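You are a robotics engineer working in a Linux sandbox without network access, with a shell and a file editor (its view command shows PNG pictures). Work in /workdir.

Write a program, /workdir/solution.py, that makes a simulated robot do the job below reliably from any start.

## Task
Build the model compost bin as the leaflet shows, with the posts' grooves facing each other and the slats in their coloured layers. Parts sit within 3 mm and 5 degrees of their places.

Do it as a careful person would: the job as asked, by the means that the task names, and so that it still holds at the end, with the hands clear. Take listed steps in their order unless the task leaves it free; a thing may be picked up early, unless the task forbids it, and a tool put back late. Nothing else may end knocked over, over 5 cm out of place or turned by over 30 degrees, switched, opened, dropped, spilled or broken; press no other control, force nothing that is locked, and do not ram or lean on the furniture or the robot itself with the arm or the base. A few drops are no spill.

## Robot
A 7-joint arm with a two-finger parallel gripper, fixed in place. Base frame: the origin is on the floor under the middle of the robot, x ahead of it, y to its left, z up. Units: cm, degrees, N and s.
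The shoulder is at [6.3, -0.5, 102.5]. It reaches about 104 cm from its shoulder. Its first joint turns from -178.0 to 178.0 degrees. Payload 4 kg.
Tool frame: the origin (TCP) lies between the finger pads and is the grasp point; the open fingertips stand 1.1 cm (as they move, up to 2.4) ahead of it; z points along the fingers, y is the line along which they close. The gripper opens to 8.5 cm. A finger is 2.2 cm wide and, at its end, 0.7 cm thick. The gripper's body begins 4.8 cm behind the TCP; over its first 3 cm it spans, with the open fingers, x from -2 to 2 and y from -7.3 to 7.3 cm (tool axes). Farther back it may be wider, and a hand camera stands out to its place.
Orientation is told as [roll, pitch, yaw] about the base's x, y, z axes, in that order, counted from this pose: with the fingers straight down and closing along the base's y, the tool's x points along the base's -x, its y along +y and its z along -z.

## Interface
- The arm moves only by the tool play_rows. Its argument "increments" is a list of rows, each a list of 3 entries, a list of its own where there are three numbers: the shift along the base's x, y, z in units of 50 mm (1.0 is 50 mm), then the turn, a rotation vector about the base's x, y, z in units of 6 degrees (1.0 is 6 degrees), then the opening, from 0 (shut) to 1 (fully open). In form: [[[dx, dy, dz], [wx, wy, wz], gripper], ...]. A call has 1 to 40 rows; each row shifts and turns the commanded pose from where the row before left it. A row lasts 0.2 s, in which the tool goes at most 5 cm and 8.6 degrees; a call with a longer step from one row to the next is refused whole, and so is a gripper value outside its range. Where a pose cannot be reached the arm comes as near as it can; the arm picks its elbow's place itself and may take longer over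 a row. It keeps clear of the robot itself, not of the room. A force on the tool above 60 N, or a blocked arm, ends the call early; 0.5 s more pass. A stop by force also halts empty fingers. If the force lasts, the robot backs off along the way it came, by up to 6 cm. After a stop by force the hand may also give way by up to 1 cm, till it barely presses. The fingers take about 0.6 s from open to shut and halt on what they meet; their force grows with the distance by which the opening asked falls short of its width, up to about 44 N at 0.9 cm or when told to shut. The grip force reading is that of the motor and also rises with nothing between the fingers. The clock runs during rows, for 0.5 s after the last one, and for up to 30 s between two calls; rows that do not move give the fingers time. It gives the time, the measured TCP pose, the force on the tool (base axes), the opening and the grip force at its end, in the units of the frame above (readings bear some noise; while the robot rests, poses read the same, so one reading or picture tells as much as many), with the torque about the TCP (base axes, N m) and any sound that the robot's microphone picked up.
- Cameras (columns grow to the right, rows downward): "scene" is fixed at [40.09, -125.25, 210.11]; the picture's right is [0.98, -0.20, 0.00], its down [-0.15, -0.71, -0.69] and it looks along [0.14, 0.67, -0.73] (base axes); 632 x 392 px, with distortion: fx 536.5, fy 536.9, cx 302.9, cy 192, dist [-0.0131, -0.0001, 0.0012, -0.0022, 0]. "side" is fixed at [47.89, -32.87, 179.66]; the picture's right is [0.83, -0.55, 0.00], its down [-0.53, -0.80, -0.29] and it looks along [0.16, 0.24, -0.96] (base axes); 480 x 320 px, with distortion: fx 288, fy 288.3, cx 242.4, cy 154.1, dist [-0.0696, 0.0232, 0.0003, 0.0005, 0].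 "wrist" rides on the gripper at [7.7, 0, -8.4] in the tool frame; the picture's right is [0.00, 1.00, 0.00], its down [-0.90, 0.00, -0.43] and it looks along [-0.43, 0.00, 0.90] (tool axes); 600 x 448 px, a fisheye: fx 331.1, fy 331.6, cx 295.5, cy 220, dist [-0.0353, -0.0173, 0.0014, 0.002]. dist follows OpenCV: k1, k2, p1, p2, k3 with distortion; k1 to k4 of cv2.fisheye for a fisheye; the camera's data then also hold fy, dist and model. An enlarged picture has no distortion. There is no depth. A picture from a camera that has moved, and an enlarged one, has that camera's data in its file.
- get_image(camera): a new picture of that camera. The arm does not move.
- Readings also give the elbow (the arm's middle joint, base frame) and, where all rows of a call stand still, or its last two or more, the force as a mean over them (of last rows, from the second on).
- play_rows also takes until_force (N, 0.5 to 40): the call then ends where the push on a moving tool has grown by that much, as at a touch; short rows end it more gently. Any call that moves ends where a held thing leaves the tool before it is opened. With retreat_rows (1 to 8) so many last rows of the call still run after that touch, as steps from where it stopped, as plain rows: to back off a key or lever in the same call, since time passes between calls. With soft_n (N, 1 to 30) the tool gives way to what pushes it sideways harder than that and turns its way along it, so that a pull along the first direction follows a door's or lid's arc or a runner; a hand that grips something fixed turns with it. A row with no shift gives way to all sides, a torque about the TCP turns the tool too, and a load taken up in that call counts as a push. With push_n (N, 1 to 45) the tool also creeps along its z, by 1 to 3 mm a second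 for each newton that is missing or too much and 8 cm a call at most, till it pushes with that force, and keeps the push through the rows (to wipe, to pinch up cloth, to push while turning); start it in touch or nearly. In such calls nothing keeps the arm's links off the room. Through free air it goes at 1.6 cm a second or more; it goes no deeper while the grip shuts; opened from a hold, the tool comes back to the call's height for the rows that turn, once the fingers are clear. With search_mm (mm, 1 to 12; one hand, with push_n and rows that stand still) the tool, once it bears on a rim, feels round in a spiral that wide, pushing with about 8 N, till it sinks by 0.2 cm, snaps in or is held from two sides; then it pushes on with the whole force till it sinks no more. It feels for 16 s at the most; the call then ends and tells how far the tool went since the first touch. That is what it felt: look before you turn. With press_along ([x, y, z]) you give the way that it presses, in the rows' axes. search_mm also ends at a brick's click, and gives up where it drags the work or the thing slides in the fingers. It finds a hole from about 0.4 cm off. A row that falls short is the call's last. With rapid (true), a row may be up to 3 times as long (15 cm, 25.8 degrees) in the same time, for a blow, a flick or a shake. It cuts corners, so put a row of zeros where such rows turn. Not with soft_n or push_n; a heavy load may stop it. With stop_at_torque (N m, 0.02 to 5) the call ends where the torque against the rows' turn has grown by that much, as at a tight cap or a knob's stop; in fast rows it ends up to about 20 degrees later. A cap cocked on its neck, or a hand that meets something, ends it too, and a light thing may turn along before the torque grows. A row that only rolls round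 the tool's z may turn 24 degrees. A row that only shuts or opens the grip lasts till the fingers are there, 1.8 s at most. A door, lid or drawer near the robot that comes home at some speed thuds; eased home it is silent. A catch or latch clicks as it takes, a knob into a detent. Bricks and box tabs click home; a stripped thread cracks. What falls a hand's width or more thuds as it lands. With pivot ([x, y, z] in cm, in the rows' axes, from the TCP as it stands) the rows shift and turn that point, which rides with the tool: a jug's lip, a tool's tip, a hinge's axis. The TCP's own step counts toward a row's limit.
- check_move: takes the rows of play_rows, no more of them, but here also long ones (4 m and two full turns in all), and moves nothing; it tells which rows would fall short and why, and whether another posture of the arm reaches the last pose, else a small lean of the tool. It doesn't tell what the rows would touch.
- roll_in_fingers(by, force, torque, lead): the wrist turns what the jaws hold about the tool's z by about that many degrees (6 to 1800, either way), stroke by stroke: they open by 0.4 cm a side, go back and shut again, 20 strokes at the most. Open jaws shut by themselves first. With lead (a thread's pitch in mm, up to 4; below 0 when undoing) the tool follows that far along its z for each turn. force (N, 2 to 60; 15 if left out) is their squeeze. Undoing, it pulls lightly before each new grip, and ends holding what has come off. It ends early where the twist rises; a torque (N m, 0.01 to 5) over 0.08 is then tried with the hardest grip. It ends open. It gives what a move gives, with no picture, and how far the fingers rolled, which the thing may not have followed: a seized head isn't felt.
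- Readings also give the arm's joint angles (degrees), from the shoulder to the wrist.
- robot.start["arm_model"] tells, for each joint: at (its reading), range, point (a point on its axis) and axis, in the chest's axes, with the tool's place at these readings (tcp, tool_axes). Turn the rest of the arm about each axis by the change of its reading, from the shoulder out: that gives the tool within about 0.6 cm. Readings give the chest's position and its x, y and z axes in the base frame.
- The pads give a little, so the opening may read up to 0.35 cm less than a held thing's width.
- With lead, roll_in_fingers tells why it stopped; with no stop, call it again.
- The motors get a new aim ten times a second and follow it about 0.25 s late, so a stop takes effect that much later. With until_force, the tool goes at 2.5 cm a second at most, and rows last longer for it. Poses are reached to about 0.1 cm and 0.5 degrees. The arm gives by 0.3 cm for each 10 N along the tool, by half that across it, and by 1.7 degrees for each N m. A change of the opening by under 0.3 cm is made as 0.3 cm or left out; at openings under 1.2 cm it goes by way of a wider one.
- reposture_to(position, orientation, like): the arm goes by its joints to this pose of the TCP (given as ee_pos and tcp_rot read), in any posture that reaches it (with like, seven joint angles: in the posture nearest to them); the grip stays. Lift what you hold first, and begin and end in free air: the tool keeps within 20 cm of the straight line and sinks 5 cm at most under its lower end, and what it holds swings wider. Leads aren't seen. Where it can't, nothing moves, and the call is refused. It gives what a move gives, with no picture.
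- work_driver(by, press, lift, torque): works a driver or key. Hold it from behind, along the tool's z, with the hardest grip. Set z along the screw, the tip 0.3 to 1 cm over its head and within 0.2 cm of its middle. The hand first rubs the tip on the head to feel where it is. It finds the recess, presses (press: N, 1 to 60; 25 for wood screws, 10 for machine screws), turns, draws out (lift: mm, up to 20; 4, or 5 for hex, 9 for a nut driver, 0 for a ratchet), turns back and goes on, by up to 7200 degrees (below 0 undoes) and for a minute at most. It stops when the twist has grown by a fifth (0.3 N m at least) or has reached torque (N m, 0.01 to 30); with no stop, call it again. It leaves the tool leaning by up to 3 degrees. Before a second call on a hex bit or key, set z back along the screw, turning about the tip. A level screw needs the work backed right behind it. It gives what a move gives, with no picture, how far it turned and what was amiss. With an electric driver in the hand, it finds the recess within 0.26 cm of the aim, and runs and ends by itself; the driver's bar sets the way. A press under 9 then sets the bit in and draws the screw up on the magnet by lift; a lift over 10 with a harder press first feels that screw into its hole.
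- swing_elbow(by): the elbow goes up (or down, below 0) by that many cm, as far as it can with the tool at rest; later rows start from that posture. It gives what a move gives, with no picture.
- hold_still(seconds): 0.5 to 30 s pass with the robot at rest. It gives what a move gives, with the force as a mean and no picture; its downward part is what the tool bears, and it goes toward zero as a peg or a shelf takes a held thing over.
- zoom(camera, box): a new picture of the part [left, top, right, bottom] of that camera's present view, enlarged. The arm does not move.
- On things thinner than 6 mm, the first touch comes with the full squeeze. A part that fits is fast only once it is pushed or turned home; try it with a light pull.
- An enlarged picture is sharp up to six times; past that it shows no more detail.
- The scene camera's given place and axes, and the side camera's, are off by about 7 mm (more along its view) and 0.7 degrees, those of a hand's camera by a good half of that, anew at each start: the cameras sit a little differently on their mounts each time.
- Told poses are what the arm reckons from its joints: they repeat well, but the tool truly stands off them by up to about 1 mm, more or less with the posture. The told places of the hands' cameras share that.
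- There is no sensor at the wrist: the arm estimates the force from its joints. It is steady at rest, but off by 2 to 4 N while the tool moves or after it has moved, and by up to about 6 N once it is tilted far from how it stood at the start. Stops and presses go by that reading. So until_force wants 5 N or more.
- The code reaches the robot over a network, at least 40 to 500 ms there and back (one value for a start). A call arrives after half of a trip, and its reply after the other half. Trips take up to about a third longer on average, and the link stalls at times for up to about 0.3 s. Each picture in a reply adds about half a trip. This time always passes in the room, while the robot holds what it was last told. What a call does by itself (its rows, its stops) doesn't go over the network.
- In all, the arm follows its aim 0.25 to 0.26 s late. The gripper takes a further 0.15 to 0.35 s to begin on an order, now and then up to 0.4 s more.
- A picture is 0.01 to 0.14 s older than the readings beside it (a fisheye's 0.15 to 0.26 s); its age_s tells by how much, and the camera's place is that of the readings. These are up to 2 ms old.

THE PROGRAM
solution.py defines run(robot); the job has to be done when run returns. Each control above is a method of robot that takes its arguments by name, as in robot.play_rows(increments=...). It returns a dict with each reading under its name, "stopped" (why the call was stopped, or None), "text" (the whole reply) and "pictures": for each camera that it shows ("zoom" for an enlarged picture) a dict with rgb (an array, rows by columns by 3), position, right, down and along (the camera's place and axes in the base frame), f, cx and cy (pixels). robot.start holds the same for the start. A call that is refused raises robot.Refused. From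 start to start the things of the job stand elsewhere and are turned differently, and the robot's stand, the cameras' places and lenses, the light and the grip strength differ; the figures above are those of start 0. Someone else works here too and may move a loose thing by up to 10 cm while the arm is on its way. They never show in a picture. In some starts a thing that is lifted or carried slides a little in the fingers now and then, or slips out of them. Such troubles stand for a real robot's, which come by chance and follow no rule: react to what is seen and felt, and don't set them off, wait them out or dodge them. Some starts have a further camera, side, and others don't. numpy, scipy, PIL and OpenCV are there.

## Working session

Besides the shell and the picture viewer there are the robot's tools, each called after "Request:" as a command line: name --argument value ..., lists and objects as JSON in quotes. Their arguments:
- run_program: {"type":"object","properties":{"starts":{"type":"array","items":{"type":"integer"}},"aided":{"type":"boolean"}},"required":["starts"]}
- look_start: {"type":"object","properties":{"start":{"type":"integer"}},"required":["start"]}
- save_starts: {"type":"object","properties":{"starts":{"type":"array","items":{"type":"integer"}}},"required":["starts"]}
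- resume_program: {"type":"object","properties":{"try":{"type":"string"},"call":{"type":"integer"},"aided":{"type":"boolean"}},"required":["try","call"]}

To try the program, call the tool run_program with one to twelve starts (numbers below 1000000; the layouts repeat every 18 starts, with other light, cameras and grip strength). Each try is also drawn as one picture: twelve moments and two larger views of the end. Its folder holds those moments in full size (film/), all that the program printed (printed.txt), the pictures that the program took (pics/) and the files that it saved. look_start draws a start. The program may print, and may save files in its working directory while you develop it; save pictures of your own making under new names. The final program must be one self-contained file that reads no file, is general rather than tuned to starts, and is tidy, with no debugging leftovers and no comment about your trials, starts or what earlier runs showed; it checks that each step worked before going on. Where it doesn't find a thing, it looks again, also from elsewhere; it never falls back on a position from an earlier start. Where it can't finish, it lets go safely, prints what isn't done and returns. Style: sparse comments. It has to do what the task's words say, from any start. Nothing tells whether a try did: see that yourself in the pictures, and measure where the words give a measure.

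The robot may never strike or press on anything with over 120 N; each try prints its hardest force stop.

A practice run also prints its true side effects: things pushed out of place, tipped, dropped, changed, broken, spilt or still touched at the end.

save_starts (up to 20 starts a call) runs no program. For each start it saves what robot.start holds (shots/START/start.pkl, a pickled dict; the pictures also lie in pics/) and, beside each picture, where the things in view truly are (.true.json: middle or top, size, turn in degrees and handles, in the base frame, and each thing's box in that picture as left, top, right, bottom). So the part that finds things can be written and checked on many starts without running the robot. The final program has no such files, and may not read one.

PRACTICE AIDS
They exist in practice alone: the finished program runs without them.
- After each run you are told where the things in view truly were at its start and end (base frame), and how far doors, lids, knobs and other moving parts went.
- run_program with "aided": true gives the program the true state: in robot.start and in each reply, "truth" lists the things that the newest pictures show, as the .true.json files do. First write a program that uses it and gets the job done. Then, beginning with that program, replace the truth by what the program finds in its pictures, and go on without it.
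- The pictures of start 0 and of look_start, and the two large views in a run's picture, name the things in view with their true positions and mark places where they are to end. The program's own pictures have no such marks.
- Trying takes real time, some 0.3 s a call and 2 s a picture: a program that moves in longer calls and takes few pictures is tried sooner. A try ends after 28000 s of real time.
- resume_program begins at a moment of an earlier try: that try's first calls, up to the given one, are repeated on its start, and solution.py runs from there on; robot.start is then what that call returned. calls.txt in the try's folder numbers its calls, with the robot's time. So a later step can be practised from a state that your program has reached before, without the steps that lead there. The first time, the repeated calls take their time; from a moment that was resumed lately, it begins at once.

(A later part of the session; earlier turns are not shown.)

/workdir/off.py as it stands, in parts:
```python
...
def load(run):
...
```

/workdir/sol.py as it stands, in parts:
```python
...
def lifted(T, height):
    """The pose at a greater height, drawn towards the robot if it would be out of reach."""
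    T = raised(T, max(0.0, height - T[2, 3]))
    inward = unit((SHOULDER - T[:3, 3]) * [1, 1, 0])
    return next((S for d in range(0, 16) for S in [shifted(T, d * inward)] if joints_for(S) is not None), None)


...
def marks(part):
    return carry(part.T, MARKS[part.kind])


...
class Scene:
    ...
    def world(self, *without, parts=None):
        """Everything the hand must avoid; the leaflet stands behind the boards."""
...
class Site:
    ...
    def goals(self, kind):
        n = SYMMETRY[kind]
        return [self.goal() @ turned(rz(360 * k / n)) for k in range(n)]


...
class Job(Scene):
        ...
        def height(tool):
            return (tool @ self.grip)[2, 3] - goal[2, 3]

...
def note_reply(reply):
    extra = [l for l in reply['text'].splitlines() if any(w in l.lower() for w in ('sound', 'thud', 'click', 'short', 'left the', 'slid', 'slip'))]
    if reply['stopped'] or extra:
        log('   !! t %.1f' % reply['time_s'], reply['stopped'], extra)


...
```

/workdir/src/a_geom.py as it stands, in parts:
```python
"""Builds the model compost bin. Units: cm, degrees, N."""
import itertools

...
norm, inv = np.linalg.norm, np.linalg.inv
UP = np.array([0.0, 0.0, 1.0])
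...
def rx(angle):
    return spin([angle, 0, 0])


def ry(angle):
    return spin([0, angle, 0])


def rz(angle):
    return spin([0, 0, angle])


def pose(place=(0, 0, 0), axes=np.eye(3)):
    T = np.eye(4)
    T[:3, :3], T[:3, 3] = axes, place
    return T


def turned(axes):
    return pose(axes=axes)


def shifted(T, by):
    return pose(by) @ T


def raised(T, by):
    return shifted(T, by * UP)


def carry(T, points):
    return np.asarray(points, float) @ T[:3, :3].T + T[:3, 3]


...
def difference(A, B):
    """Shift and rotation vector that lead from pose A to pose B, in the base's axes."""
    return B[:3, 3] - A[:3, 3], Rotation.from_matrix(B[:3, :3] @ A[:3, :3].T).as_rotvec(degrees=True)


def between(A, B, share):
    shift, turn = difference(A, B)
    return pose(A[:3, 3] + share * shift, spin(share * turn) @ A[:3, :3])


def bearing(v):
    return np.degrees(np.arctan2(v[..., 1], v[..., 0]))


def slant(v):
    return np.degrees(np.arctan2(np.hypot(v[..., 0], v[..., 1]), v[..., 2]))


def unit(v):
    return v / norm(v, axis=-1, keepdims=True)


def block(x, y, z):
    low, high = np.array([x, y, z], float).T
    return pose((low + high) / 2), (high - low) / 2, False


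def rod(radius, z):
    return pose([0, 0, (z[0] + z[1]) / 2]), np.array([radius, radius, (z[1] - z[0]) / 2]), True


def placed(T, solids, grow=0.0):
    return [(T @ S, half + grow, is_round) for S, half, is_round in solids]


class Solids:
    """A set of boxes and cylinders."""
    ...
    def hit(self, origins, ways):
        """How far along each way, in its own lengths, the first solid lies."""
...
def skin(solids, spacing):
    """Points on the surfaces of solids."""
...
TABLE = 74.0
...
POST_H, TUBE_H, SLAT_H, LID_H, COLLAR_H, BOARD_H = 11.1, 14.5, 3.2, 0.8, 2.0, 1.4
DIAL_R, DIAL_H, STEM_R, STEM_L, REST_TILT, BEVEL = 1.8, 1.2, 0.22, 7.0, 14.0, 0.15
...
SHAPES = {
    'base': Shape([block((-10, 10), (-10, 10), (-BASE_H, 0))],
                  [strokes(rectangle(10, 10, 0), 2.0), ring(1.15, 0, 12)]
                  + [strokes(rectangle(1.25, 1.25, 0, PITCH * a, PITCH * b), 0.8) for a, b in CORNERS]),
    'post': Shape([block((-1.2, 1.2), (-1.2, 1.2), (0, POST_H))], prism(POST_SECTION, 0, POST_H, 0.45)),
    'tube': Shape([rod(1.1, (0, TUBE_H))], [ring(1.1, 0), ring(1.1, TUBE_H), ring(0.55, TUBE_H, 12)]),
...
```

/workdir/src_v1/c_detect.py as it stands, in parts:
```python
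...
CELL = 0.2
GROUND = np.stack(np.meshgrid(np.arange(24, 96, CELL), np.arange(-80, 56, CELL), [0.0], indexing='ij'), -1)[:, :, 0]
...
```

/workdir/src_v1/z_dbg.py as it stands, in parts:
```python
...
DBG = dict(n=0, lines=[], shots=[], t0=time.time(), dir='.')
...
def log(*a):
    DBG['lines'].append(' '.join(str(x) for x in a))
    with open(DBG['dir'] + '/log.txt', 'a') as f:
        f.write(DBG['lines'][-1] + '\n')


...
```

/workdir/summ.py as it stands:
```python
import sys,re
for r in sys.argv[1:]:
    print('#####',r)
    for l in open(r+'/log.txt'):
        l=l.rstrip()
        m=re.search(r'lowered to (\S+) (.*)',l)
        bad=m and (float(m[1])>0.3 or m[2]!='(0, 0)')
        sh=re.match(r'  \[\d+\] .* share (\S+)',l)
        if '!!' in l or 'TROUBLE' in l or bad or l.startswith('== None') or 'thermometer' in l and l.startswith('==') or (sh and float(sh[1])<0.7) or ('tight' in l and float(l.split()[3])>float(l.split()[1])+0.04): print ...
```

View /workdir/start0/pics/000_scene.png

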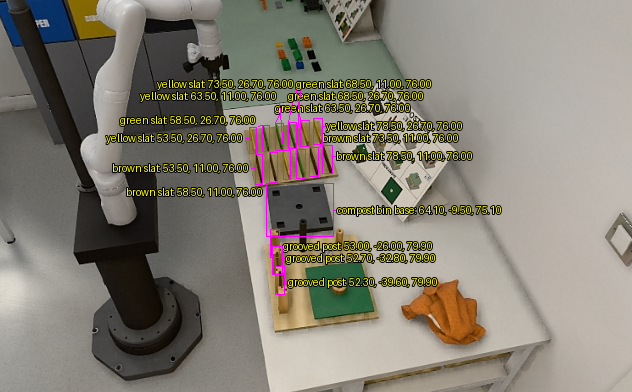

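```bash
cd /workdir && python summ.py runs/015_start{3,4,5,7,8} 2>&1 | cut -c1-220 | head -90; ls runs/015_start3 | head -20; ls runs/015_start3/film
```

```text
##### runs/015_start3
  lowered to 1.43 (0, 0)
   !! t 337.5 stopped in row 5: the held thing left the tool; the commanded pose is now the measured one ['stopped in row 5: the held thing left the tool; the commanded pose is now the measured one']
TROUBLE the arm was stopped: stopped in row 5: the held thing left the tool; the commanded pose is now the measured one t 337.5 call 146 [ 47.89 -34.11 100.31]
   !! t 340.3 None ['heard: thud, thud']
TROUBLE no post is in view t 512.5 call 218 [63.72 -6.56 90.9 ]
TROUBLE no post is in view t 619.6 call 264 [ 60.69 -26.45  93.81]
TROUBLE no post is in view t 727.1 call 310 [ 60.76 -26.41  93.69]
TROUBLE no post is in view t 830.3 call 353 [ 60.71 -26.45  93.73]
##### runs/015_start4
  [001] thermometer share 0.66 shot 22 [ 57.92 -31.91  76.99] -23.0 moved [-0.04  0.03 -0.13  2.74  0.57  0.08]
  [026] refit brown slat share 0.63 shot 46 [68.42  5.96 74.44] 89.6 moved [-0.06 -0.05  0.    0.01 -0.01 -0.57]
  [027] refit brown slat share 0.67 shot 46 [69.45  5.87 74.44] 80.9 moved [ 0.98 -0.14  0.   -0.    0.01 -9.29]
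  [038] refit brown slat share 0.67 shot 57 [48.48  5.98 74.45] 90.3 moved [ 0.   -0.02  0.04  0.06  0.01  0.14]
  [060] refit green slat share 0.67 shot 78 [53.42 21.67 74.46] 90.0 moved [-0.08 -0.    0.02  0.02 -0.01 -0.05]
  [061] refit green slat share 0.67 shot 78 [53.42 21.67 74.46] 90.0 moved [-0.08 -0.    0.02  0.02 -0.01 -0.05]
== None thermometer [ 57.92 -31.91  76.99] cost 0.1 leans 7 8 [-1.28  0.    0.73] t 1148.6 real 1896 call 543
     tight 0.88 loose 0.93 [-0.14  0.04  0.07  0.17 -0.5  -0.34]
  [103] thermometer share 0.69 shot 122 [ 53.91 -48.43  77.14] -132.5 moved [ 0.04 -0.03  0.02 -2.08 -3.16  4.99]
== ('thermometer',) thermometer [ 53.91 -48.43  77.14] cost 4.8 leans 65 12 [-0.27  0.    2.26] t 1216.4 real 1987 call 572
== ('thermometer',) thermometer [ 53.94 -48.48  77.06] cost 5.5 leans 19 60 [-1.11  0.    1.94] t 1236.0 real 2011 call 579
   !! t 1268.9 stopped in row 17: the held thing left the tool; the commanded pose is now the measured one ['heard: thud', 'stopped in row 17: the held thing left the tool; the commanded pose is now t
TROUBLE the arm was stopped: stopped in row 17: the held thing left the tool; the commanded pose is now the measured one t 1268.9 call 592 [ 54.6  -31.85  94.43]
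TROUBLE the base is not in view t 1289.7 call 603 [ 54.07 -36.53 114.25]
TROUBLE the base is not in view t 1311.4 call 615 [ 49.12 -31.52 114.28]
TROUBLE the base is not in view t 1331.8 call 626 [ 55.97 -39.1  114.34]
##### runs/015_start5
  [001] thermometer share 0.64 shot 22 [ 58.19 -15.29  77.01] -179.9 moved [ 0.03 -0.11 -0.06  4.06  2.36  3.69]
     tight 0.82 loose 0.87 [-0.11 -0.    0.11 -0.22  0.44  0.  ]
  [025] refit brown slat share 0.64 shot 45 [68.53 21.07 74.4 ] 90.3 moved [-0.   -0.09  0.    0.04  0.    0.13]
  [026] refit brown slat share 0.61 shot 45 [68.53 21.07 74.4 ] 90.3 moved [-0.   -0.09  0.    0.04  0.    0.13]
  [031] refit brown slat share 0.67 shot 50 [63.54 21.03 74.36] 90.4 moved [-0.01 -0.14 -0.05 -0.09  0.01  0.25]
  [032] refit brown slat share 0.62 shot 50 [63.5  21.02 74.36] 90.1 moved [-0.04 -0.14 -0.05 -0.09 -0.01 -0.03]
   !! t 478.4 stopped in row 8: the held thing left the tool; the commanded pose is now the measured one ['heard: thud', 'stopped in row 8: the held thing left the tool; the commanded pose is now the 
TROUBLE the arm was stopped: stopped in row 8: the held thing left the tool; the commanded pose is now the measured one t 478.4 call 226 [65.61 19.09 95.77]
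  [035] refit brown slat share 0.53 shot 65 [63.48 20.55 74.44] 90.9 moved [-0.24 -0.45 -0.01  0.   -0.02 -0.77]
  [036] refit brown slat share 0.57 shot 65 [62.91 21.41 74.44] 90.1 moved [-0.81  0.41  0.    0.   -0.   -1.56]
  [037] refit post share 0.25 shot 66 [64.22 -4.56 74.52] 90.7 moved [-0.08 -0.32 -0.13  0.23 -0.    0.01]
  [038] refit post share 0.43 shot 66 [65.18 -5.91 74.57] 97.9 moved [ 0.88 -1.67 -0.08 -0.    0.06  7.21]
  [039] refit post share 0.25 shot 67 [64.87  9.64 74.75] -179.6 moved [ 0.67 -0.24 -0.01  0.05 -0.06 -0.28]
  [040] refit post share 0.26 shot 67 [64.86 11.19 74.75] -180.0 moved [ 0.66  1.31 -0.   -0.12 -0.02 -0.6 ]
  [041] refit post share 0.28 shot 68 [63.85 -4.57 74.62] 92.8 moved [-0.45 -0.33 -0.04 -0.01 -0.03  2.17]
  [042] refit post share 0.36 shot 68 [64.12 -5.66 74.66] 92.4 moved [-0.19 -1.43  0.01  0.05  0.03  1.71]
  [043] refit post share 0.26 shot 69 [64.15  9.53 74.72] 178.9 moved [-0.04 -0.35 -0.04 -0.06  0.07 -1.76]
  [044] refit post share 0.34 shot 69 [64.14  8.74 74.71] -179.4 moved [-0.05 -1.14 -0.04  0.09 -0.06 -0.02]
TROUBLE the post is not where it was t 634.5 call 290 [ 57.25   8.16 104.98]
  [045] thermometer share 0.68 shot 83 [ 58.16 -15.33  76.56] -175.6 moved [ 0.01  0.17  0.81  2.94  4.12 -2.66]
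  [046] thermometer share 0.42 shot 85 [ 47.77 -12.74  75.72] -13.5 moved [  -1.12    0.06   -0.1    -8.69   -0.1  -179.4 ]
  [047] thermometer share 0.34 shot 87 [34.55 -9.48 76.35] -88.7 moved [ -3.43   1.89   0.54  -1.4    1.18 101.5 ]
  [048] thermometer share 0.29 shot 90 [ 61.35 -13.07  75.87] 168.7 moved [-1.49  0.47  0.05  0.48  5.38 -8.53]
  [049] thermometer share 0.28 shot 92 [ 34.42 -14.17  74.18] -90.3 moved [ -2.53   2.93  -1.02 -72.46  71.68  68.04]
== None brown slat [63.48 20.55 74.44] cost 0.2 leans 15 15 [-1.37  0.    4.17] t 830.2 real 1428 call 362
     tight 0.44 loose 0.89 [ -0.23  -0.01   0.93   0.03 -15.04  -0.04]
  [055] refit post share 0.14 shot 97 [64.4  -3.02 74.68] 92.2 moved [ 0.14 -0.08  0.02 -0.15 -0.32  1.83]
  [056] refit post share 0.26 shot 97 [65.4  -4.5  74.66] 92.4 moved [ 1.13 -1.56  0.   -0.13 -0.24  2.03]
  [057] refit post share 0.23 shot 98 [64.9  11.66 74.81] -180.0 moved [ 0.65  0.49  0.02  0.24 -0.34 -0.28]
  [058] refit post share 0.23 shot 98 [64.79 11.64 74.73] -177.1 moved [ 0.54  0.47 -0.06 -0.16  0.21  2.65]
  [059] refit post share 0.17 shot 99 [64.06 -3.45 74.63] 87.8 moved [-0.21 -0.51 -0.03 -0.07  0.01 -2.54]
  [060] refit post share 0.30 shot 99 [63.57 -4.51 74.65] 91.8 moved [-0.7  -1.57 -0.01 -0.04 -0.06  1.49]
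  [061] refit post share 0.12 shot 100 [64.64 10.58 74.84] -179.2 moved [ 0.39 -0.59  0.05  0.04  0.1   0.55]
  [062] refit post share 0.43 shot 100 [63.51  9.86 74.78] -161.1 moved [-0.74 -1.31 -0.01  0.04  0.04 18.56]
TROUBLE the post is not where it was t 893.1 call 390 [52.19  9.33 95.14]
  [063] thermometer share 0.67 shot 114 [ 58.21 -15.25  76.99] -154.1 moved [ 0.05  0.2   1.17 -4.9   6.65 -3.07]
  [065] refit post share 0.24 shot 115 [64.71 -5.68 74.67] 90.9 moved [ 0.34 -0.44  0.01  0.05  0.04  0.17]
  [067] refit post share 0.22 shot 116 [64.13  9.55 74.83] -179.3 moved [-0.13  0.68  0.04  0.04 -0.03 -0.01]
  [068] refit post share 0.37 shot 116 [63.53  7.79 74.79] 173.1 moved [-0.73 -1.08  0.01 -0.15 -0.19 -7.54]
  [070] refit post share 0.47 shot 118 [64.14  8.66 74.77] 179.2 moved [-0.12 -0.21 -0.02 -0.1  -0.04 -1.51]
     tight 0.83 loose 0.95 [ 0.93 -0.03 -0.29 -0.03 -5.37 -0.12]
   !! t 1043.4 stopped in row 7: the force on the tool changed by as much as was asked; the commanded pose now lies on the row's line, as far along as the tool got []
  lowered to 3.62 (0, 0)
     tight 0.32 loose 0.75 [ -1.48   0.    -1.29   0.06 -19.12  -0.06]
   !! t 1071.7 stopped in row 5: the force on the tool changed by as much as was asked; the commanded pose now lies on the row's line, as far along as the tool got []
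  lowered to 2.54 (0, 0)
     tight 0.50 loose 0.90 [ 0.46 -0.01 -0.74 -0.05 19.19  0.05]
  lowered to 7.78 (1, 0)
     tight 0.73 loose 0.93 [ 0.14  0.01 -0.2  -0.08  2.72  0.42]
  lowered to 7.90 (-1, 0)
     tight 0.73 loose 0.87 [ 0.49 -0.01  0.21 -0.    7.94 -0.14]
  lowered to 1.97 (0, 0.7)
     tight 0.75 loose 0.97 [ 0.16  0.02  0.41  0.1  16.74 -0.26]
  lowered to -0.13 (0, -0.7)
  [091] refit post share 0.38 shot 138 [50.03  8.48 74.72] -88.2 moved [-0.18 -0.19 -0.06 -0.09 -0.18  1.05]
  [095] refit brown slat share 0.67 shot 141 [43.53 21.02 74.34] 90.4 moved [ 0.01 -0.02 -0.06 -0.13  0.01  0.08]
  [098] refit post share 0.27 shot 143 [49.83 -6.06 74.8 ] -0.2 moved [-0.6  -0.64  0.04 -0.08  0.12 -0.84]
   !! t 1295.3 stopped in row 6: the force on the tool changed by as much as was asked; the commanded pose now lies on the row's line, as far along as the tool got []
  lowered to 0.66 (0, 0)
  [112] refit green slat share 0.63 shot 156 [58.5  21.02 74.42] 90.1 moved [ 0.   -0.14 -0.03 -0.05 -0.01  0.06]
  [113] refit green slat share 0.67 shot 156 [58.49 21.02 74.42] 90.0 moved [-0.   -0.14 -0.03 -0.05 -0.01  0.02]
  [144] refit tube share 0.06 shot 187 [57.39  1.67 74.76] 3.9 moved [ 0.06 -0.06 -0.01 -0.02  0.   -0.  ]
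  [145] refit tube share 0.09 shot 187 [57.53  1.66 74.77] 3.9 moved [ 0.2  -0.07 -0.   -0.01 -0.   -0.  ]
calls.txt
dbg.pkl
f001.jpg
f002.jpg
f003.jpg
f004.jpg
f005.jpg
f006.jpg
f007.jpg
f008.jpg
f009.jpg
f010.jpg
f011.jpg
f012.jpg
f013.jpg
f014.jpg
f015.jpg
f016.jpg
f017.jpg
f018.jpg
00_0s.png
01_30s.png
02_62s.png
03_90s.png
04_116s.png
05_188s.png
06_245s.png
07_310s.png
08_390s.png
09_516s.png
10_677s.png
11_831s.png
```

View /workdir/start0/pics/000_side.png

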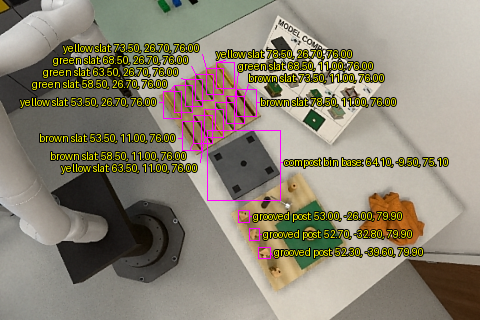

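```bash
cd /workdir && python - <<'E'
import pickle
s=pickle.load(open('shots/0/start.pkl','rb'))
print(s.keys())
for j in s['arm_model']['joints'] if 'joints' in s['arm_model'] else s['arm_model']: print(j)
E
sed -n 1,12p runs/015_start3/calls.txt | cut -c1-200; grep -n "closed\|^==\|left the" runs/015_start{7,8}/log.txt | cut -c1-200 | grep -B2 "left the"
```

```text
dict_keys(['stopped', 'text', 'time_s', 'ee_pos', 'tcp_rot', 'force', 'wrist_torque', 'grip_width', 'finger_force', 'joint angles', 'elbow', 'chest position', 'chest axes', 'pictures', 'arm_model'])
at
range
point
axis
slides
tcp
tool_axes
1 0.2 s get_image
2 1.9 s play_rows
3 3.6 s play_rows
4 13.0 s reposture_to
5 14.3 s play_rows
6 14.6 s get_image
7 17.9 s play_rows
8 19.2 s play_rows
9 19.4 s get_image
10 22.7 s play_rows
11 24.1 s play_rows
12 24.3 s get_image
runs/015_start7/log.txt:149:== ('slat', 1, 0) brown slat [58.52 11.   74.44] cost 1.0 leans 15 15 [-1.37  0.    4.07] t 567.6 real 985 call 227
runs/015_start7/log.txt:152:  closed 0.61 29.0 [-0.9  0.8  4.8] [ 0.04 -0.03 -0.02 -0.35 -0.29  0.24]
runs/015_start7/log.txt:153:   !! t 595.7 stopped in row 9: the held thing left the tool; the commanded pose is now the measured one ['stopped in row 9: the held thing left the tool; the commanded pos
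--
runs/015_start8/log.txt:55:== ('post', 0) post [ 42.22 -37.32  74.49] cost 0.0 leans 0 0 [ 0.    0.   10.99] t 167.4 real 289 call 65
runs/015_start8/log.txt:58:  closed 2.45 42.9 [0.4 0.3 3. ] [-0.06 -0.07  0.11  0.03 -0.23 -0.55]
runs/015_start8/log.txt:59:   !! t 193.1 stopped in row 15: the held thing left the tool; the commanded pose is now the measured one ['heard: thud', 'stopped in row 15: the held thing left the tool; t
runs/015_start8/log.txt:60:TROUBLE the arm was stopped: stopped in row 15: the held thing left the tool; the commanded pose is now the measured one t 193.1 call 75 [ 48.31 -23.32 102.89]
--
runs/015_start8/log.txt:299:== ('slat', 1, 1) green slat [52.9  36.38 74.43] cost 1.0 leans 10 10 [ 1.75 -0.    4.1 ] t 920.0 real 1452 call 391
runs/015_start8/log.txt:301:  closed 0.59 42.0 [-1.4  0.5  2.5] [ 0.03 -0.05 -0.05 -0.02  0.02  0.08]
runs/015_start8/log.txt:302:   !! t 957.5 stopped in row 9: the held thing left the tool; the commanded pose is now the measured one ['heard: thud', 'stopped in row 9: the held thing left the tool; th
runs/015_start8/log.txt:303:TROUBLE the arm was stopped: stopped in row 9: the held thing left the tool; the commanded pose is now the measured one t 957.5 call 401 [66.55 -1.42 95.73]
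```

```bash
cd /workdir && python - <<'E'
import pickle
s=pickle.load(open('shots/0/start.pkl','rb'))
print(s['arm_model']['range'])
E
cat > src/d_arm.py <<'E'


# ---------------------------------------------------------------- the arm

SHOULDER = np.array([6.0, 0.0, 102.48])
UPPER_ARM, FOREARM, HAND_LENGTH, FULL_OPENING = 42.07, 31.44, 30.95, 8.5
FINGERS_DOWN = np.diag([-1.0, 1.0, -1.0])


class Trouble(Exception):
    """A step did not go as planned."""


def attitude(heading, lean=0.0):
    """Tool axes with the camera's side towards `heading` and the fingers leaning that way."""
    return rz(heading + 180) @ FINGERS_DOWN @ ry(lean)


def joints_for(T):
    """Joint angles with the elbow straight above the arm; NaN for poses out of range."""
    def corner(a, b, opposite):
        return np.degrees(np.arccos(np.clip((a * a + b * b - opposite ** 2) / (2 * a * b), -1, 1)))

    w = T[..., :3, 3] - HAND_LENGTH * T[..., :3, 2] - SHOULDER
    d, outward = norm(w, axis=-1), unit(w * [1, 1, 0])
    j2, j4 = slant(w) - corner(d, UPPER_ARM, FOREARM), 180 - corner(UPPER_ARM, FOREARM, d)
    pitch = np.radians(j2 + j4)[..., None]
    fore, across = np.sin(pitch) * outward + np.cos(pitch) * UP, np.cross(UP, outward)
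    M = np.stack([np.cross(across, fore), across, fore], -2) @ T[..., :3, :3] * [-1, -1, 1]
    j5, j6, j7 = -bearing(M[..., 2]), slant(M[..., 2]), -bearing(M[..., 2, :] * [-1, 1, 0])
    valid = (36 < d) & (d < 73) & (w[..., 0] > 10) & (np.abs(j5) < 90) & (15 < j6) & (j6 < 113) & (np.abs(j7) < 168)
    return np.where(valid[..., None], np.stack([bearing(w), j2, 0 * d, j4, j5, j6, j7], -1), np.nan)


def tool_for(q):
    fore = rz(q[0]) @ ry(q[1] + q[3])
    R = fore @ rz(-q[4]) @ ry(q[5]) @ rz(180 - q[6])
    return pose(SHOULDER + UPPER_ARM * (rz(q[0]) @ ry(q[1]))[:, 2] + FOREARM * fore[:, 2] + HAND_LENGTH * R[:, 2], R)


def strain(T):
    """Cost of poses near the ends of the arm's range, infinite beyond them."""
    elbow, wrist, roll = np.moveaxis(joints_for(T)[..., [3, 5, 6]], -1, 0)
    excess = (32 - elbow) / 14, (np.abs(roll) - 140) / 25, (wrist - 100) / 10, (35 - wrist) / 15
    return np.where(np.isnan(elbow), np.inf, (np.maximum(0, excess) ** 2).sum(0))


def fingertip(width):
    return np.sqrt(5.715 ** 2 - (width / 2 - 0.55) ** 2) - 3.29


def link(a, b, radius, half_x):
    a, b = np.array([0, *a]), np.array([0, *b])
    return pose((a + b) / 2, rx(bearing((b - a)[1:]))), np.array([half_x, norm(b - a) / 2 + 0.6 * radius, radius]), False


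def hand_solids(width):
    y, z, k = width / 2, fingertip(width), width / FULL_OPENING
    knuckle = (5.6 + 1.0 * k, -6.5 - 2.0 * k)
    finger = [block((-1.1, 1.1), (y, y + 0.75), (z - 1.3, z)), block((-1.1, 1.1), (y, y + 1.4), (z - 4.0, z - 1.3)),
              link((y + 0.8, z - 4.7), (y + 2.5, z - 5.1), 0.75, 1.4), link((y + 2.5, z - 5.1), knuckle, 0.75, 1.35),
              link((1.3, -8.4), (y + 0.7, z - 5.3), 0.6, 1.95), link((3.0, -9.0), knuckle, 0.75, 1.35)]
    body = [block((-2, 2), (-2.3, 2.3), (-7.8, -4.8)), block((-3.1, 3.1), (-4.2, 4.2), (-10.2, -7.8)),
            block((-5.35, -3), (-1.65, 1.65), (-12.1, -8.4)), rod(3.75, (-14.2, -10.2)), rod(4.7, (-31, -14.2)),
            block((3.3, 7.7), (-4.5, 4.5), (-16.3, -14.2))]
    return finger + placed(turned(rz(180)), finger) + body


CAMERA_BOX = (pose([8.2, 0, -9.95], ry(-25.5)), np.array([1.3, 1.6, 1.3]), False)
HAND_SKINS = {}


def hand_skin(width):
    key = round(width, 1)
    if key not in HAND_SKINS:
        solids = hand_solids(key) + [CAMERA_BOX]
        HAND_SKINS[key] = np.concatenate([skin([s], 0.7 if s[0][2, 3] > -7.5 else 1.5) for s in solids])
    return HAND_SKINS[key]


class Arm:
    """Moves the tool; `aim` is the commanded pose and `tool` the measured one."""

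    def __init__(self, robot):
        self.robot = robot
        self.opening, self.loaded = FULL_OPENING, False
        self.read(robot.start)
        self.aim = self.tool

    def read(self, reply):
        R = Rotation.from_euler('xyz', reply['tcp_rot'], degrees=True).as_matrix()
        self.tool = pose(reply['ee_pos'], R @ FINGERS_DOWN)
        self.width, self.force = reply['grip_width'], np.array(reply['force'])
        self.joints, self.stopped = np.array(reply['joint angles']), reply['stopped']
        self.reply = reply  #DBG

    def check_hold(self):
        if self.loaded and (self.width < 0.1 or 'left the tool' in (self.stopped or '')):
            self.aim = self.tool
            raise Trouble('a part slipped out of the fingers')

    def follow(self, path, pace=4.0, **options):
        """Goes through the poses at `pace` cm a row; returns False if something stopped it."""
        rows, grip = [], self.opening / FULL_OPENING
        for A, B in zip([self.aim] + path, path + path[-1:] * 2):
            shift, turn = difference(A, B)
            n = int(max(norm(shift) / pace, norm(turn) / np.clip(3 * pace, 3.6, 8))) + 1
            rows += [[(shift / n / 5).tolist(), (turn / n / 6).tolist(), grip]] * n
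        rows.append([[0, 0, 0], [0, 0, 0], grip])
        for k in range(0, len(rows), 40):
            self.read(self.robot.play_rows(increments=rows[k:k + 40], **options))
            note_reply(self.reply)  #DBG
            self.check_hold()
            if self.stopped:
                self.aim = self.tool
                return False
        self.aim = path[-1]
        return True

    def move(self, *path, pace=4.0):
        """A move through free air."""
        for _ in range(3):
            if not self.follow(list(path), pace):
                raise Trouble('the arm was stopped: %s' % self.stopped)
            shift, turn = difference(self.aim, self.tool)
            if norm(shift) < 0.16 and norm(turn) < 0.8:
                return
            log('   off', shift, turn, self.joints)  #DBG
            self.aim, path = self.tool, path[-1:]
        if norm(shift) > 0.5 or norm(turn) > 2:
            raise Trouble('the arm fell short of its goal')

    def settle(self, goal, points, tolerance):
        """Moves end a little off, by chance: steps aside and back till the points are over their marks."""
        wanted = carry(goal, points)
        for k in range(20):
            miss, limit = (carry(self.tool, points) - wanted) * [1, 1, 0], tolerance * (1 + k / 15)
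            if norm(miss, axis=1).max() < limit:
                break
            if norm(miss - miss.mean(0), axis=1).max() > 0.7 * limit:
                aim = pose(self.aim[:3, 3], rz(0.3 * difference(self.tool, goal)[1][2]) @ self.aim[:3, :3])
                aside = pose(aim[:3, 3], rz((2.4 + k % 3 * 0.4) * (-1) ** k) @ aim[:3, :3])
            else:
                aim = shifted(self.aim, -0.4 * miss.mean(0))
                aside = shifted(aim, rz(137 * k) @ [0.5, 0, 0])
            if not self.follow([aside, aside, aim]):
                raise Trouble('the arm was stopped: %s' % self.stopped)
        log('   settled', k, '%.3f' % norm(miss, axis=1).max())  #DBG

    def set_opening(self, opening):
        self.opening, self.loaded = float(np.clip(opening, 0, FULL_OPENING)), False
        self.follow([self.aim] * 2)

    def raise_elbow(self):
        if abs(self.joints[2]) > 28:
            log('   elbow', self.joints)  #DBG
            self.read(self.robot.swing_elbow(by=30))

    def reposture(self, T):
        angles = Rotation.from_matrix(T[:3, :3] @ FINGERS_DOWN).as_euler('xyz', degrees=True)
        self.read(self.robot.reposture_to(position=T[:3, 3].tolist(), orientation=angles.tolist(), like=joints_for(T).tolist()))
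        self.aim = self.tool
E
cat > /tmp/t_j.py <<'E'
import numpy as np
g1={};exec(open('/workdir/src/a_geom.py').read()+open('/workdir/src_v1/d_arm.py').read(),g1)
g2={};exec(open('/workdir/src/a_geom.py').read()+open('/workdir/src/d_arm.py').read(),g2)
rng=np.random.default_rng(0)
Ts=np.array([g1['pose']([rng.uniform(35,85),rng.uniform(-50,50),rng.uniform(75,105)],g1['rz'](rng.uniform(-180,180))@g1['rx'](rng.uniform(-30,30))@g1['attitude'](0,rng.uniform(-60,60))) for _ in range(2000)])
q=g2['joints_for'](Ts); s=g2['strain'](Ts)
bad=0;n=0
for T,a,c in zip(Ts,q,s):
    b=g1['joints_for'](T)
    if b is None: bad+=not np.isnan(a[0])
    elif np.isnan(a[0]): bad+=1
    else: n+=1; assert np.abs(a-b).max()<1e-6 and abs(c-g1['strain'](T))<1e-6 and abs(g2['strain'](T)-c)<1e-9
print(n,bad,g2['strain'](Ts[0]),g2['joints_for'](Ts[0]))
E
python /tmp/t_j.py
```

```text
[[-175.0, 175.0], [-126.0, 126.0], [-175.0, 175.0], [2.0, 145.0], [-175.0, 175.0], [-117.0, 117.0], [-175.0, 175.0]]
967 1 inf [nan nan nan nan nan nan nan]
```

```bash
cd /workdir && sed -i 's/^import itertools$/import itertools\nfrom collections import namedtuple/' src/a_geom.py && cat > src/e_plan.py <<'E'


# ---------------------------------------------------------------- grasps and paths

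class Part:
    def __init__(self, kind, T, colour=None):
        self.kind, self.shape, self.T, self.colour = kind, SHAPES[kind], T, colour
        self.name = '%s %s' % (colour, kind) if colour else kind

    def solids(self, grow=0.0):
        return placed(self.T, self.shape.solids, grow)

    @property
    def middle(self):
        return carry(self.T, self.shape.middle)

    @property
    def upright(self):
        return slant(self.T[:3, 2]) < 8


def backed(T, by):
    return shifted(T, -by * T[:3, 2])


def about_middle(kind, turns):
    middle = SHAPES[kind].middle
    return np.array([pose(middle, R) @ pose(-middle) for R in turns])


def yaws(n):
    return np.array([turned(rz(360 * k / n)) for k in range(n)])


# Turns that bring each part onto itself.
TWINS = {'post': yaws(1), 'tube': yaws(24), 'lid': yaws(4), 'thermometer': yaws(24),
         'slat': about_middle('slat', [rz(0), rz(180), rx(180), ry(180)])}
# A tool pose in the frame of a part; the fields may be arrays.
Grasp = namedtuple('Grasp', 'G width cost')
PLAY, BACK_OFF = 1.4, 5.0


def family(width, headings, leans, contacts, frames=yaws(1)):
    """Grasps through contacts given as point, depth between the fingers and cost."""
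    return [Grasp(F @ backed(pose(point, attitude(heading, lean)), fingertip(width) - depth), width, cost)
            for F in frames for heading in headings for lean in leans for point, depth, cost in contacts]


def grasps_of(kind):
    all_round = range(0, 360, 15)
    if kind in ('post', 'tube'):
        length, width, headings, step = (POST_H, 2.4, all_round[::6], 5) if kind == 'post' else (TUBE_H, 2.2, all_round, 10)
        grasps = family(width, headings, range(-120, 121, step), [
            ([0, 0, length - down], depth, 0.4 * (3 - depth) + 0.2 * (down - 1.5))
            for down in (1.5, 4.5) for depth in (3.0, 1.0, 0.3, -0.3)])
    elif kind == 'slat':
        grasps = family(0.6, (0, 180), range(-65, 66, 5), [
            ([x, 0, SLAT_H - down], 1.0, (x / 2.5) ** 2 + 0.8 - down)
            for x in np.arange(-4, 4.1, 0.5) for down in (0.2, 0.5, 0.8)], TWINS[kind][::2])
        for lean in range(-70, 71, 5):
            grasps += family(SLAT_H, (0, 180), [lean], [
                ([x, 0, 1.1 * abs(np.sin(np.radians(lean))) - reach], 0.0, (x / 4) ** 2 + 1.5 - reach)
                for x in range(-4, 5, 2) for reach in (0.15, 0.7, 1.4)], TWINS[kind][::2] @ pose(SLAT_H / 2 * UP, rx(90)))
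    elif kind == 'lid':
        grasps = family(4.4, all_round, range(-20, 21, 5), [([0, 0, LID_H + up], 1.0, up - 1.3) for up in (1.35, 1.55, 1.75)])
    else:
        stem_in_view = [*range(-48, 7, 6), *range(72, 121, 6)]
        grasps = family(2 * DIAL_R, all_round, stem_in_view, [([0, 0, z], 1.0, 2 * z - 1.2) for z in (0.6, 1.0, 1.3)])
        grasps += family(2 * STEM_R, all_round, range(82, 181, 7), [
            ([0, 0, z], depth, 3.5 - 2 * depth) for z in (-1.7, -2.4, -3.5, -5.0) for depth in (0.45, 1.0)])
    return Grasp(*map(np.array, zip(*grasps)))


GRASPS = {kind: grasps_of(kind) for kind in TWINS}


def effort(T, rise):
    """Cost of working in these tool poses and above them; the camera sees worse from below."""
    lean = 180 - slant(T[..., :3, 2])
    cost = (lean / 35) ** 2 * np.where(T[..., 2, 0] > -0.02, 1, 2.5) + 4 * np.log1p((T[..., 2, 1] / 0.3) ** 2)
    able = lean < 75
    cost[able] += strain(T[able]) + 0.5 * strain(raised(T[able], rise))
    return np.where(able, cost, np.inf)


def cramped(world, poses, width):
    gap = 0.6
    for T in poses:
        gap = world.gap(carry(T, hand_skin(width)), gap)
        if gap < 0.12:
            return np.inf
    return 3 * ((0.6 - gap) / 0.45) ** 2


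def best_transfer(T, lift, grasps, goals, drop, pick_world, place_world, bound):
    """Cheapest grasp and goal to bring a part from T to one of the goals. With T None it is already held."""
    costs = grasps.cost + (0 if T is None else effort(T @ grasps.G, lift))
    usable = np.flatnonzero(costs < bound)
    costs = costs[usable] + effort(goals[:, None] @ grasps.G[usable], drop + 1.5)
    best, picks = None, {}
    for option in np.argsort(costs, None):
        cost, goal, k = costs.flat[option], goals[option // len(usable)], usable[option % len(usable)]
        if cost >= bound:
            break
        G, width = grasps.G[k], grasps.width[k]
        if k not in picks:
            picks[k] = 0 if T is None else cramped(
                pick_world, [backed(T @ G, d) for d in (0, 1, 2.5, BACK_OFF)] + [raised(T @ G, lift)], width + PLAY)
        cost += picks[k]
        if cost < bound:
            cost += cramped(place_world, [raised(goal @ G, h) for h in np.linspace(0, drop + 1, 5)], width + 0.8)
        if cost < bound:
            bound, best = cost, (cost, Grasp(G, width, 0.0), goal)
    return best


def lifted(T, height):
    """The pose at a greater height, drawn towards the robot if it would be out of reach."""
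    T = raised(T, max(0.0, height - T[2, 3]))
    inward = unit((SHOULDER - T[:3, 3]) * [1, 1, 0])
    return next((S for d in range(0, 16) for S in [shifted(T, d * inward)] if strain(S) < np.inf), None)


def line(*poses):
    out = []
    for A, B in zip(poses, poses[1:]):
        shift, turn = difference(A, B)
        out += [between(A, B, s) for s in np.linspace(0, 1, int(max(norm(shift) / 1.5, norm(turn) / 4.5)) + 2)[1:]]
    return out


def clear(path, body, world, margin):
    return all(world.gap(carry(T, body), 2.0) >= margin for T in path)


def hop(start, goal, body, world, margin):
    """A direct way to a pose nearby."""
    shift, turn = difference(start, goal)
    if norm(shift[:2]) < 9 and norm(turn) < 35:
        for path in ([goal], [raised(start, max(0, shift[2])), raised(goal, max(0, -shift[2])), goal]):
            if clear(line(start, *path), body, world, margin) and strain(np.array(path)).max() < np.inf:
                return path
    return None


def high_route(start, goal, body, world, margin, ceiling):
    """Poses that lead the body (points in the tool's frame) over everything."""
    for extra in (0, 3, 6, 10):
        a, b = (lifted(T, ceiling + extra + T[2, 3] - carry(T, body)[:, 2].min()) for T in (start, goal))
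        if a is None or b is None:
            continue
        qa, qb = joints_for(a), joints_for(b)
        n = int(max(norm(a[:3, 3] - b[:3, 3]) / 3.3, np.abs(qb - qa).max() / 5.5, norm(difference(a, b)[1]) / 6)) + 1
        swing = [tool_for(q) for q in np.linspace(qa, qb, n + 1)]
        if clear(swing, body, world, 1.5) and clear(line(start, a) + line(b, goal), body, world, margin):
            return swing + [goal]
    return None


def cheapest_walk(cost, height, ends):
    """Lattice nodes (turn, x, y) of the cheapest way between two of them."""
    cost[:, [0, -1]] = cost[:, :, [0, -1]] = np.inf
    strides = np.array(cost.strides) // cost.itemsize
    steps = np.array([(1, 0, 0), (0, 1, 0), (0, 0, 1), (0, 1, 1), (0, 1, -1)])
    a = np.flatnonzero(cost < np.inf)[:, None].repeat(len(steps), 1)
    b = np.minimum(a + steps @ strides, cost.size - 1)
    weight = (norm(steps, axis=1) + np.abs(height.flat[a] - height.flat[b])) * (cost.flat[a] + cost.flat[b])
    edge = weight < np.inf
    first, last = ends @ strides
    onward = dijkstra(sparse.csr_matrix((weight[edge], (a[edge], b[edge])), (cost.size,) * 2), False, last, True)[1]
    walk = [first]
    while onward[walk[-1]] >= 0:
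        walk.append(onward[walk[-1]])
    return np.unravel_index(walk, cost.shape) if walk[-1] == last else None


def low_route(start, goal, body, world, margin, load, hazard):
    """Poses that keep a load close over what it passes, and away from bad places to fall."""
    qa, qb = joints_for(start), joints_for(goal)
    if np.isnan(qa + qb).any():
        return None
    n = int(max(np.abs(qb - qa)[4:].max(), norm(difference(start, goal)[1])) / 12) + 1
    ground = GROUND[::round(1 / CELL), ::round(1 / CELL)]
    origins = ground.reshape(-1, 3) + 200 * UP
    relief = 200 - Solids(placed(np.eye(4), world.solids, 1.8)).hit(origins, -UP).reshape(ground.shape[:2])
    ends = np.round([T[:2, 3] - ground[0, 0, :2] for T in (start, goal)]).astype(int)
    corner = np.maximum(ends.min(0) - 22, 0)
    xs, ys = (np.arange(a, b) for a, b in zip(corner, np.minimum(ends.max(0) + 23, relief.shape)))
    heights, costs = [], []
    for q in np.linspace(qa, qb, n + 1):
        R = tool_for(q)[:3, :3]
        points = body @ R.T
        points = points[np.argsort(points[:, 2])]
        cells, lowest = np.unique(np.round(points[:, :2]).astype(int), axis=0, return_index=True)
        heights.append(np.max([relief.take(xs + x, 0, mode='clip').take(ys + y, 1, mode='clip') - z
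                               for (x, y), z in zip(cells, points[lowest, 2])], 0))
        T = np.tile(turned(R), (len(xs), len(ys), 1, 1))
        T[..., :3, 3] = ground[np.ix_(xs, ys)] + heights[-1][..., None] * UP
        fall = heights[-1] + (load @ R[2]).min() - TABLE
        costs.append(1 + (fall / 5) ** 2 + hazard(T[..., :3, 3] + R @ load.mean(0)) + strain(T))
    walk = cheapest_walk(np.array(costs), np.array(heights), np.c_[[0, n], ends - corner])
    if walk is None:
        return None
    turn, x, y = ndimage.gaussian_filter1d(np.array(walk, float), 1.5, mode='nearest')
    z = ndimage.maximum_filter1d(np.array(heights)[walk], 5)
    places = np.c_[x, y, z] + [*corner + ground[0, 0, :2], 0]
    path = [pose(p, tool_for(qa + (qb - qa) * k / n)[:3, :3]) for p, k in zip(places[1:-1:2], turn[1:-1:2])]
    path = [raised(start, max(0, z[0] - start[2, 3])), *path, raised(goal, max(0, z[-1] - goal[2, 3])), goal]
    return path if clear(line(start, *path), body, world, min(margin, 0.7)) else None
E
```

```text
(no output)
```

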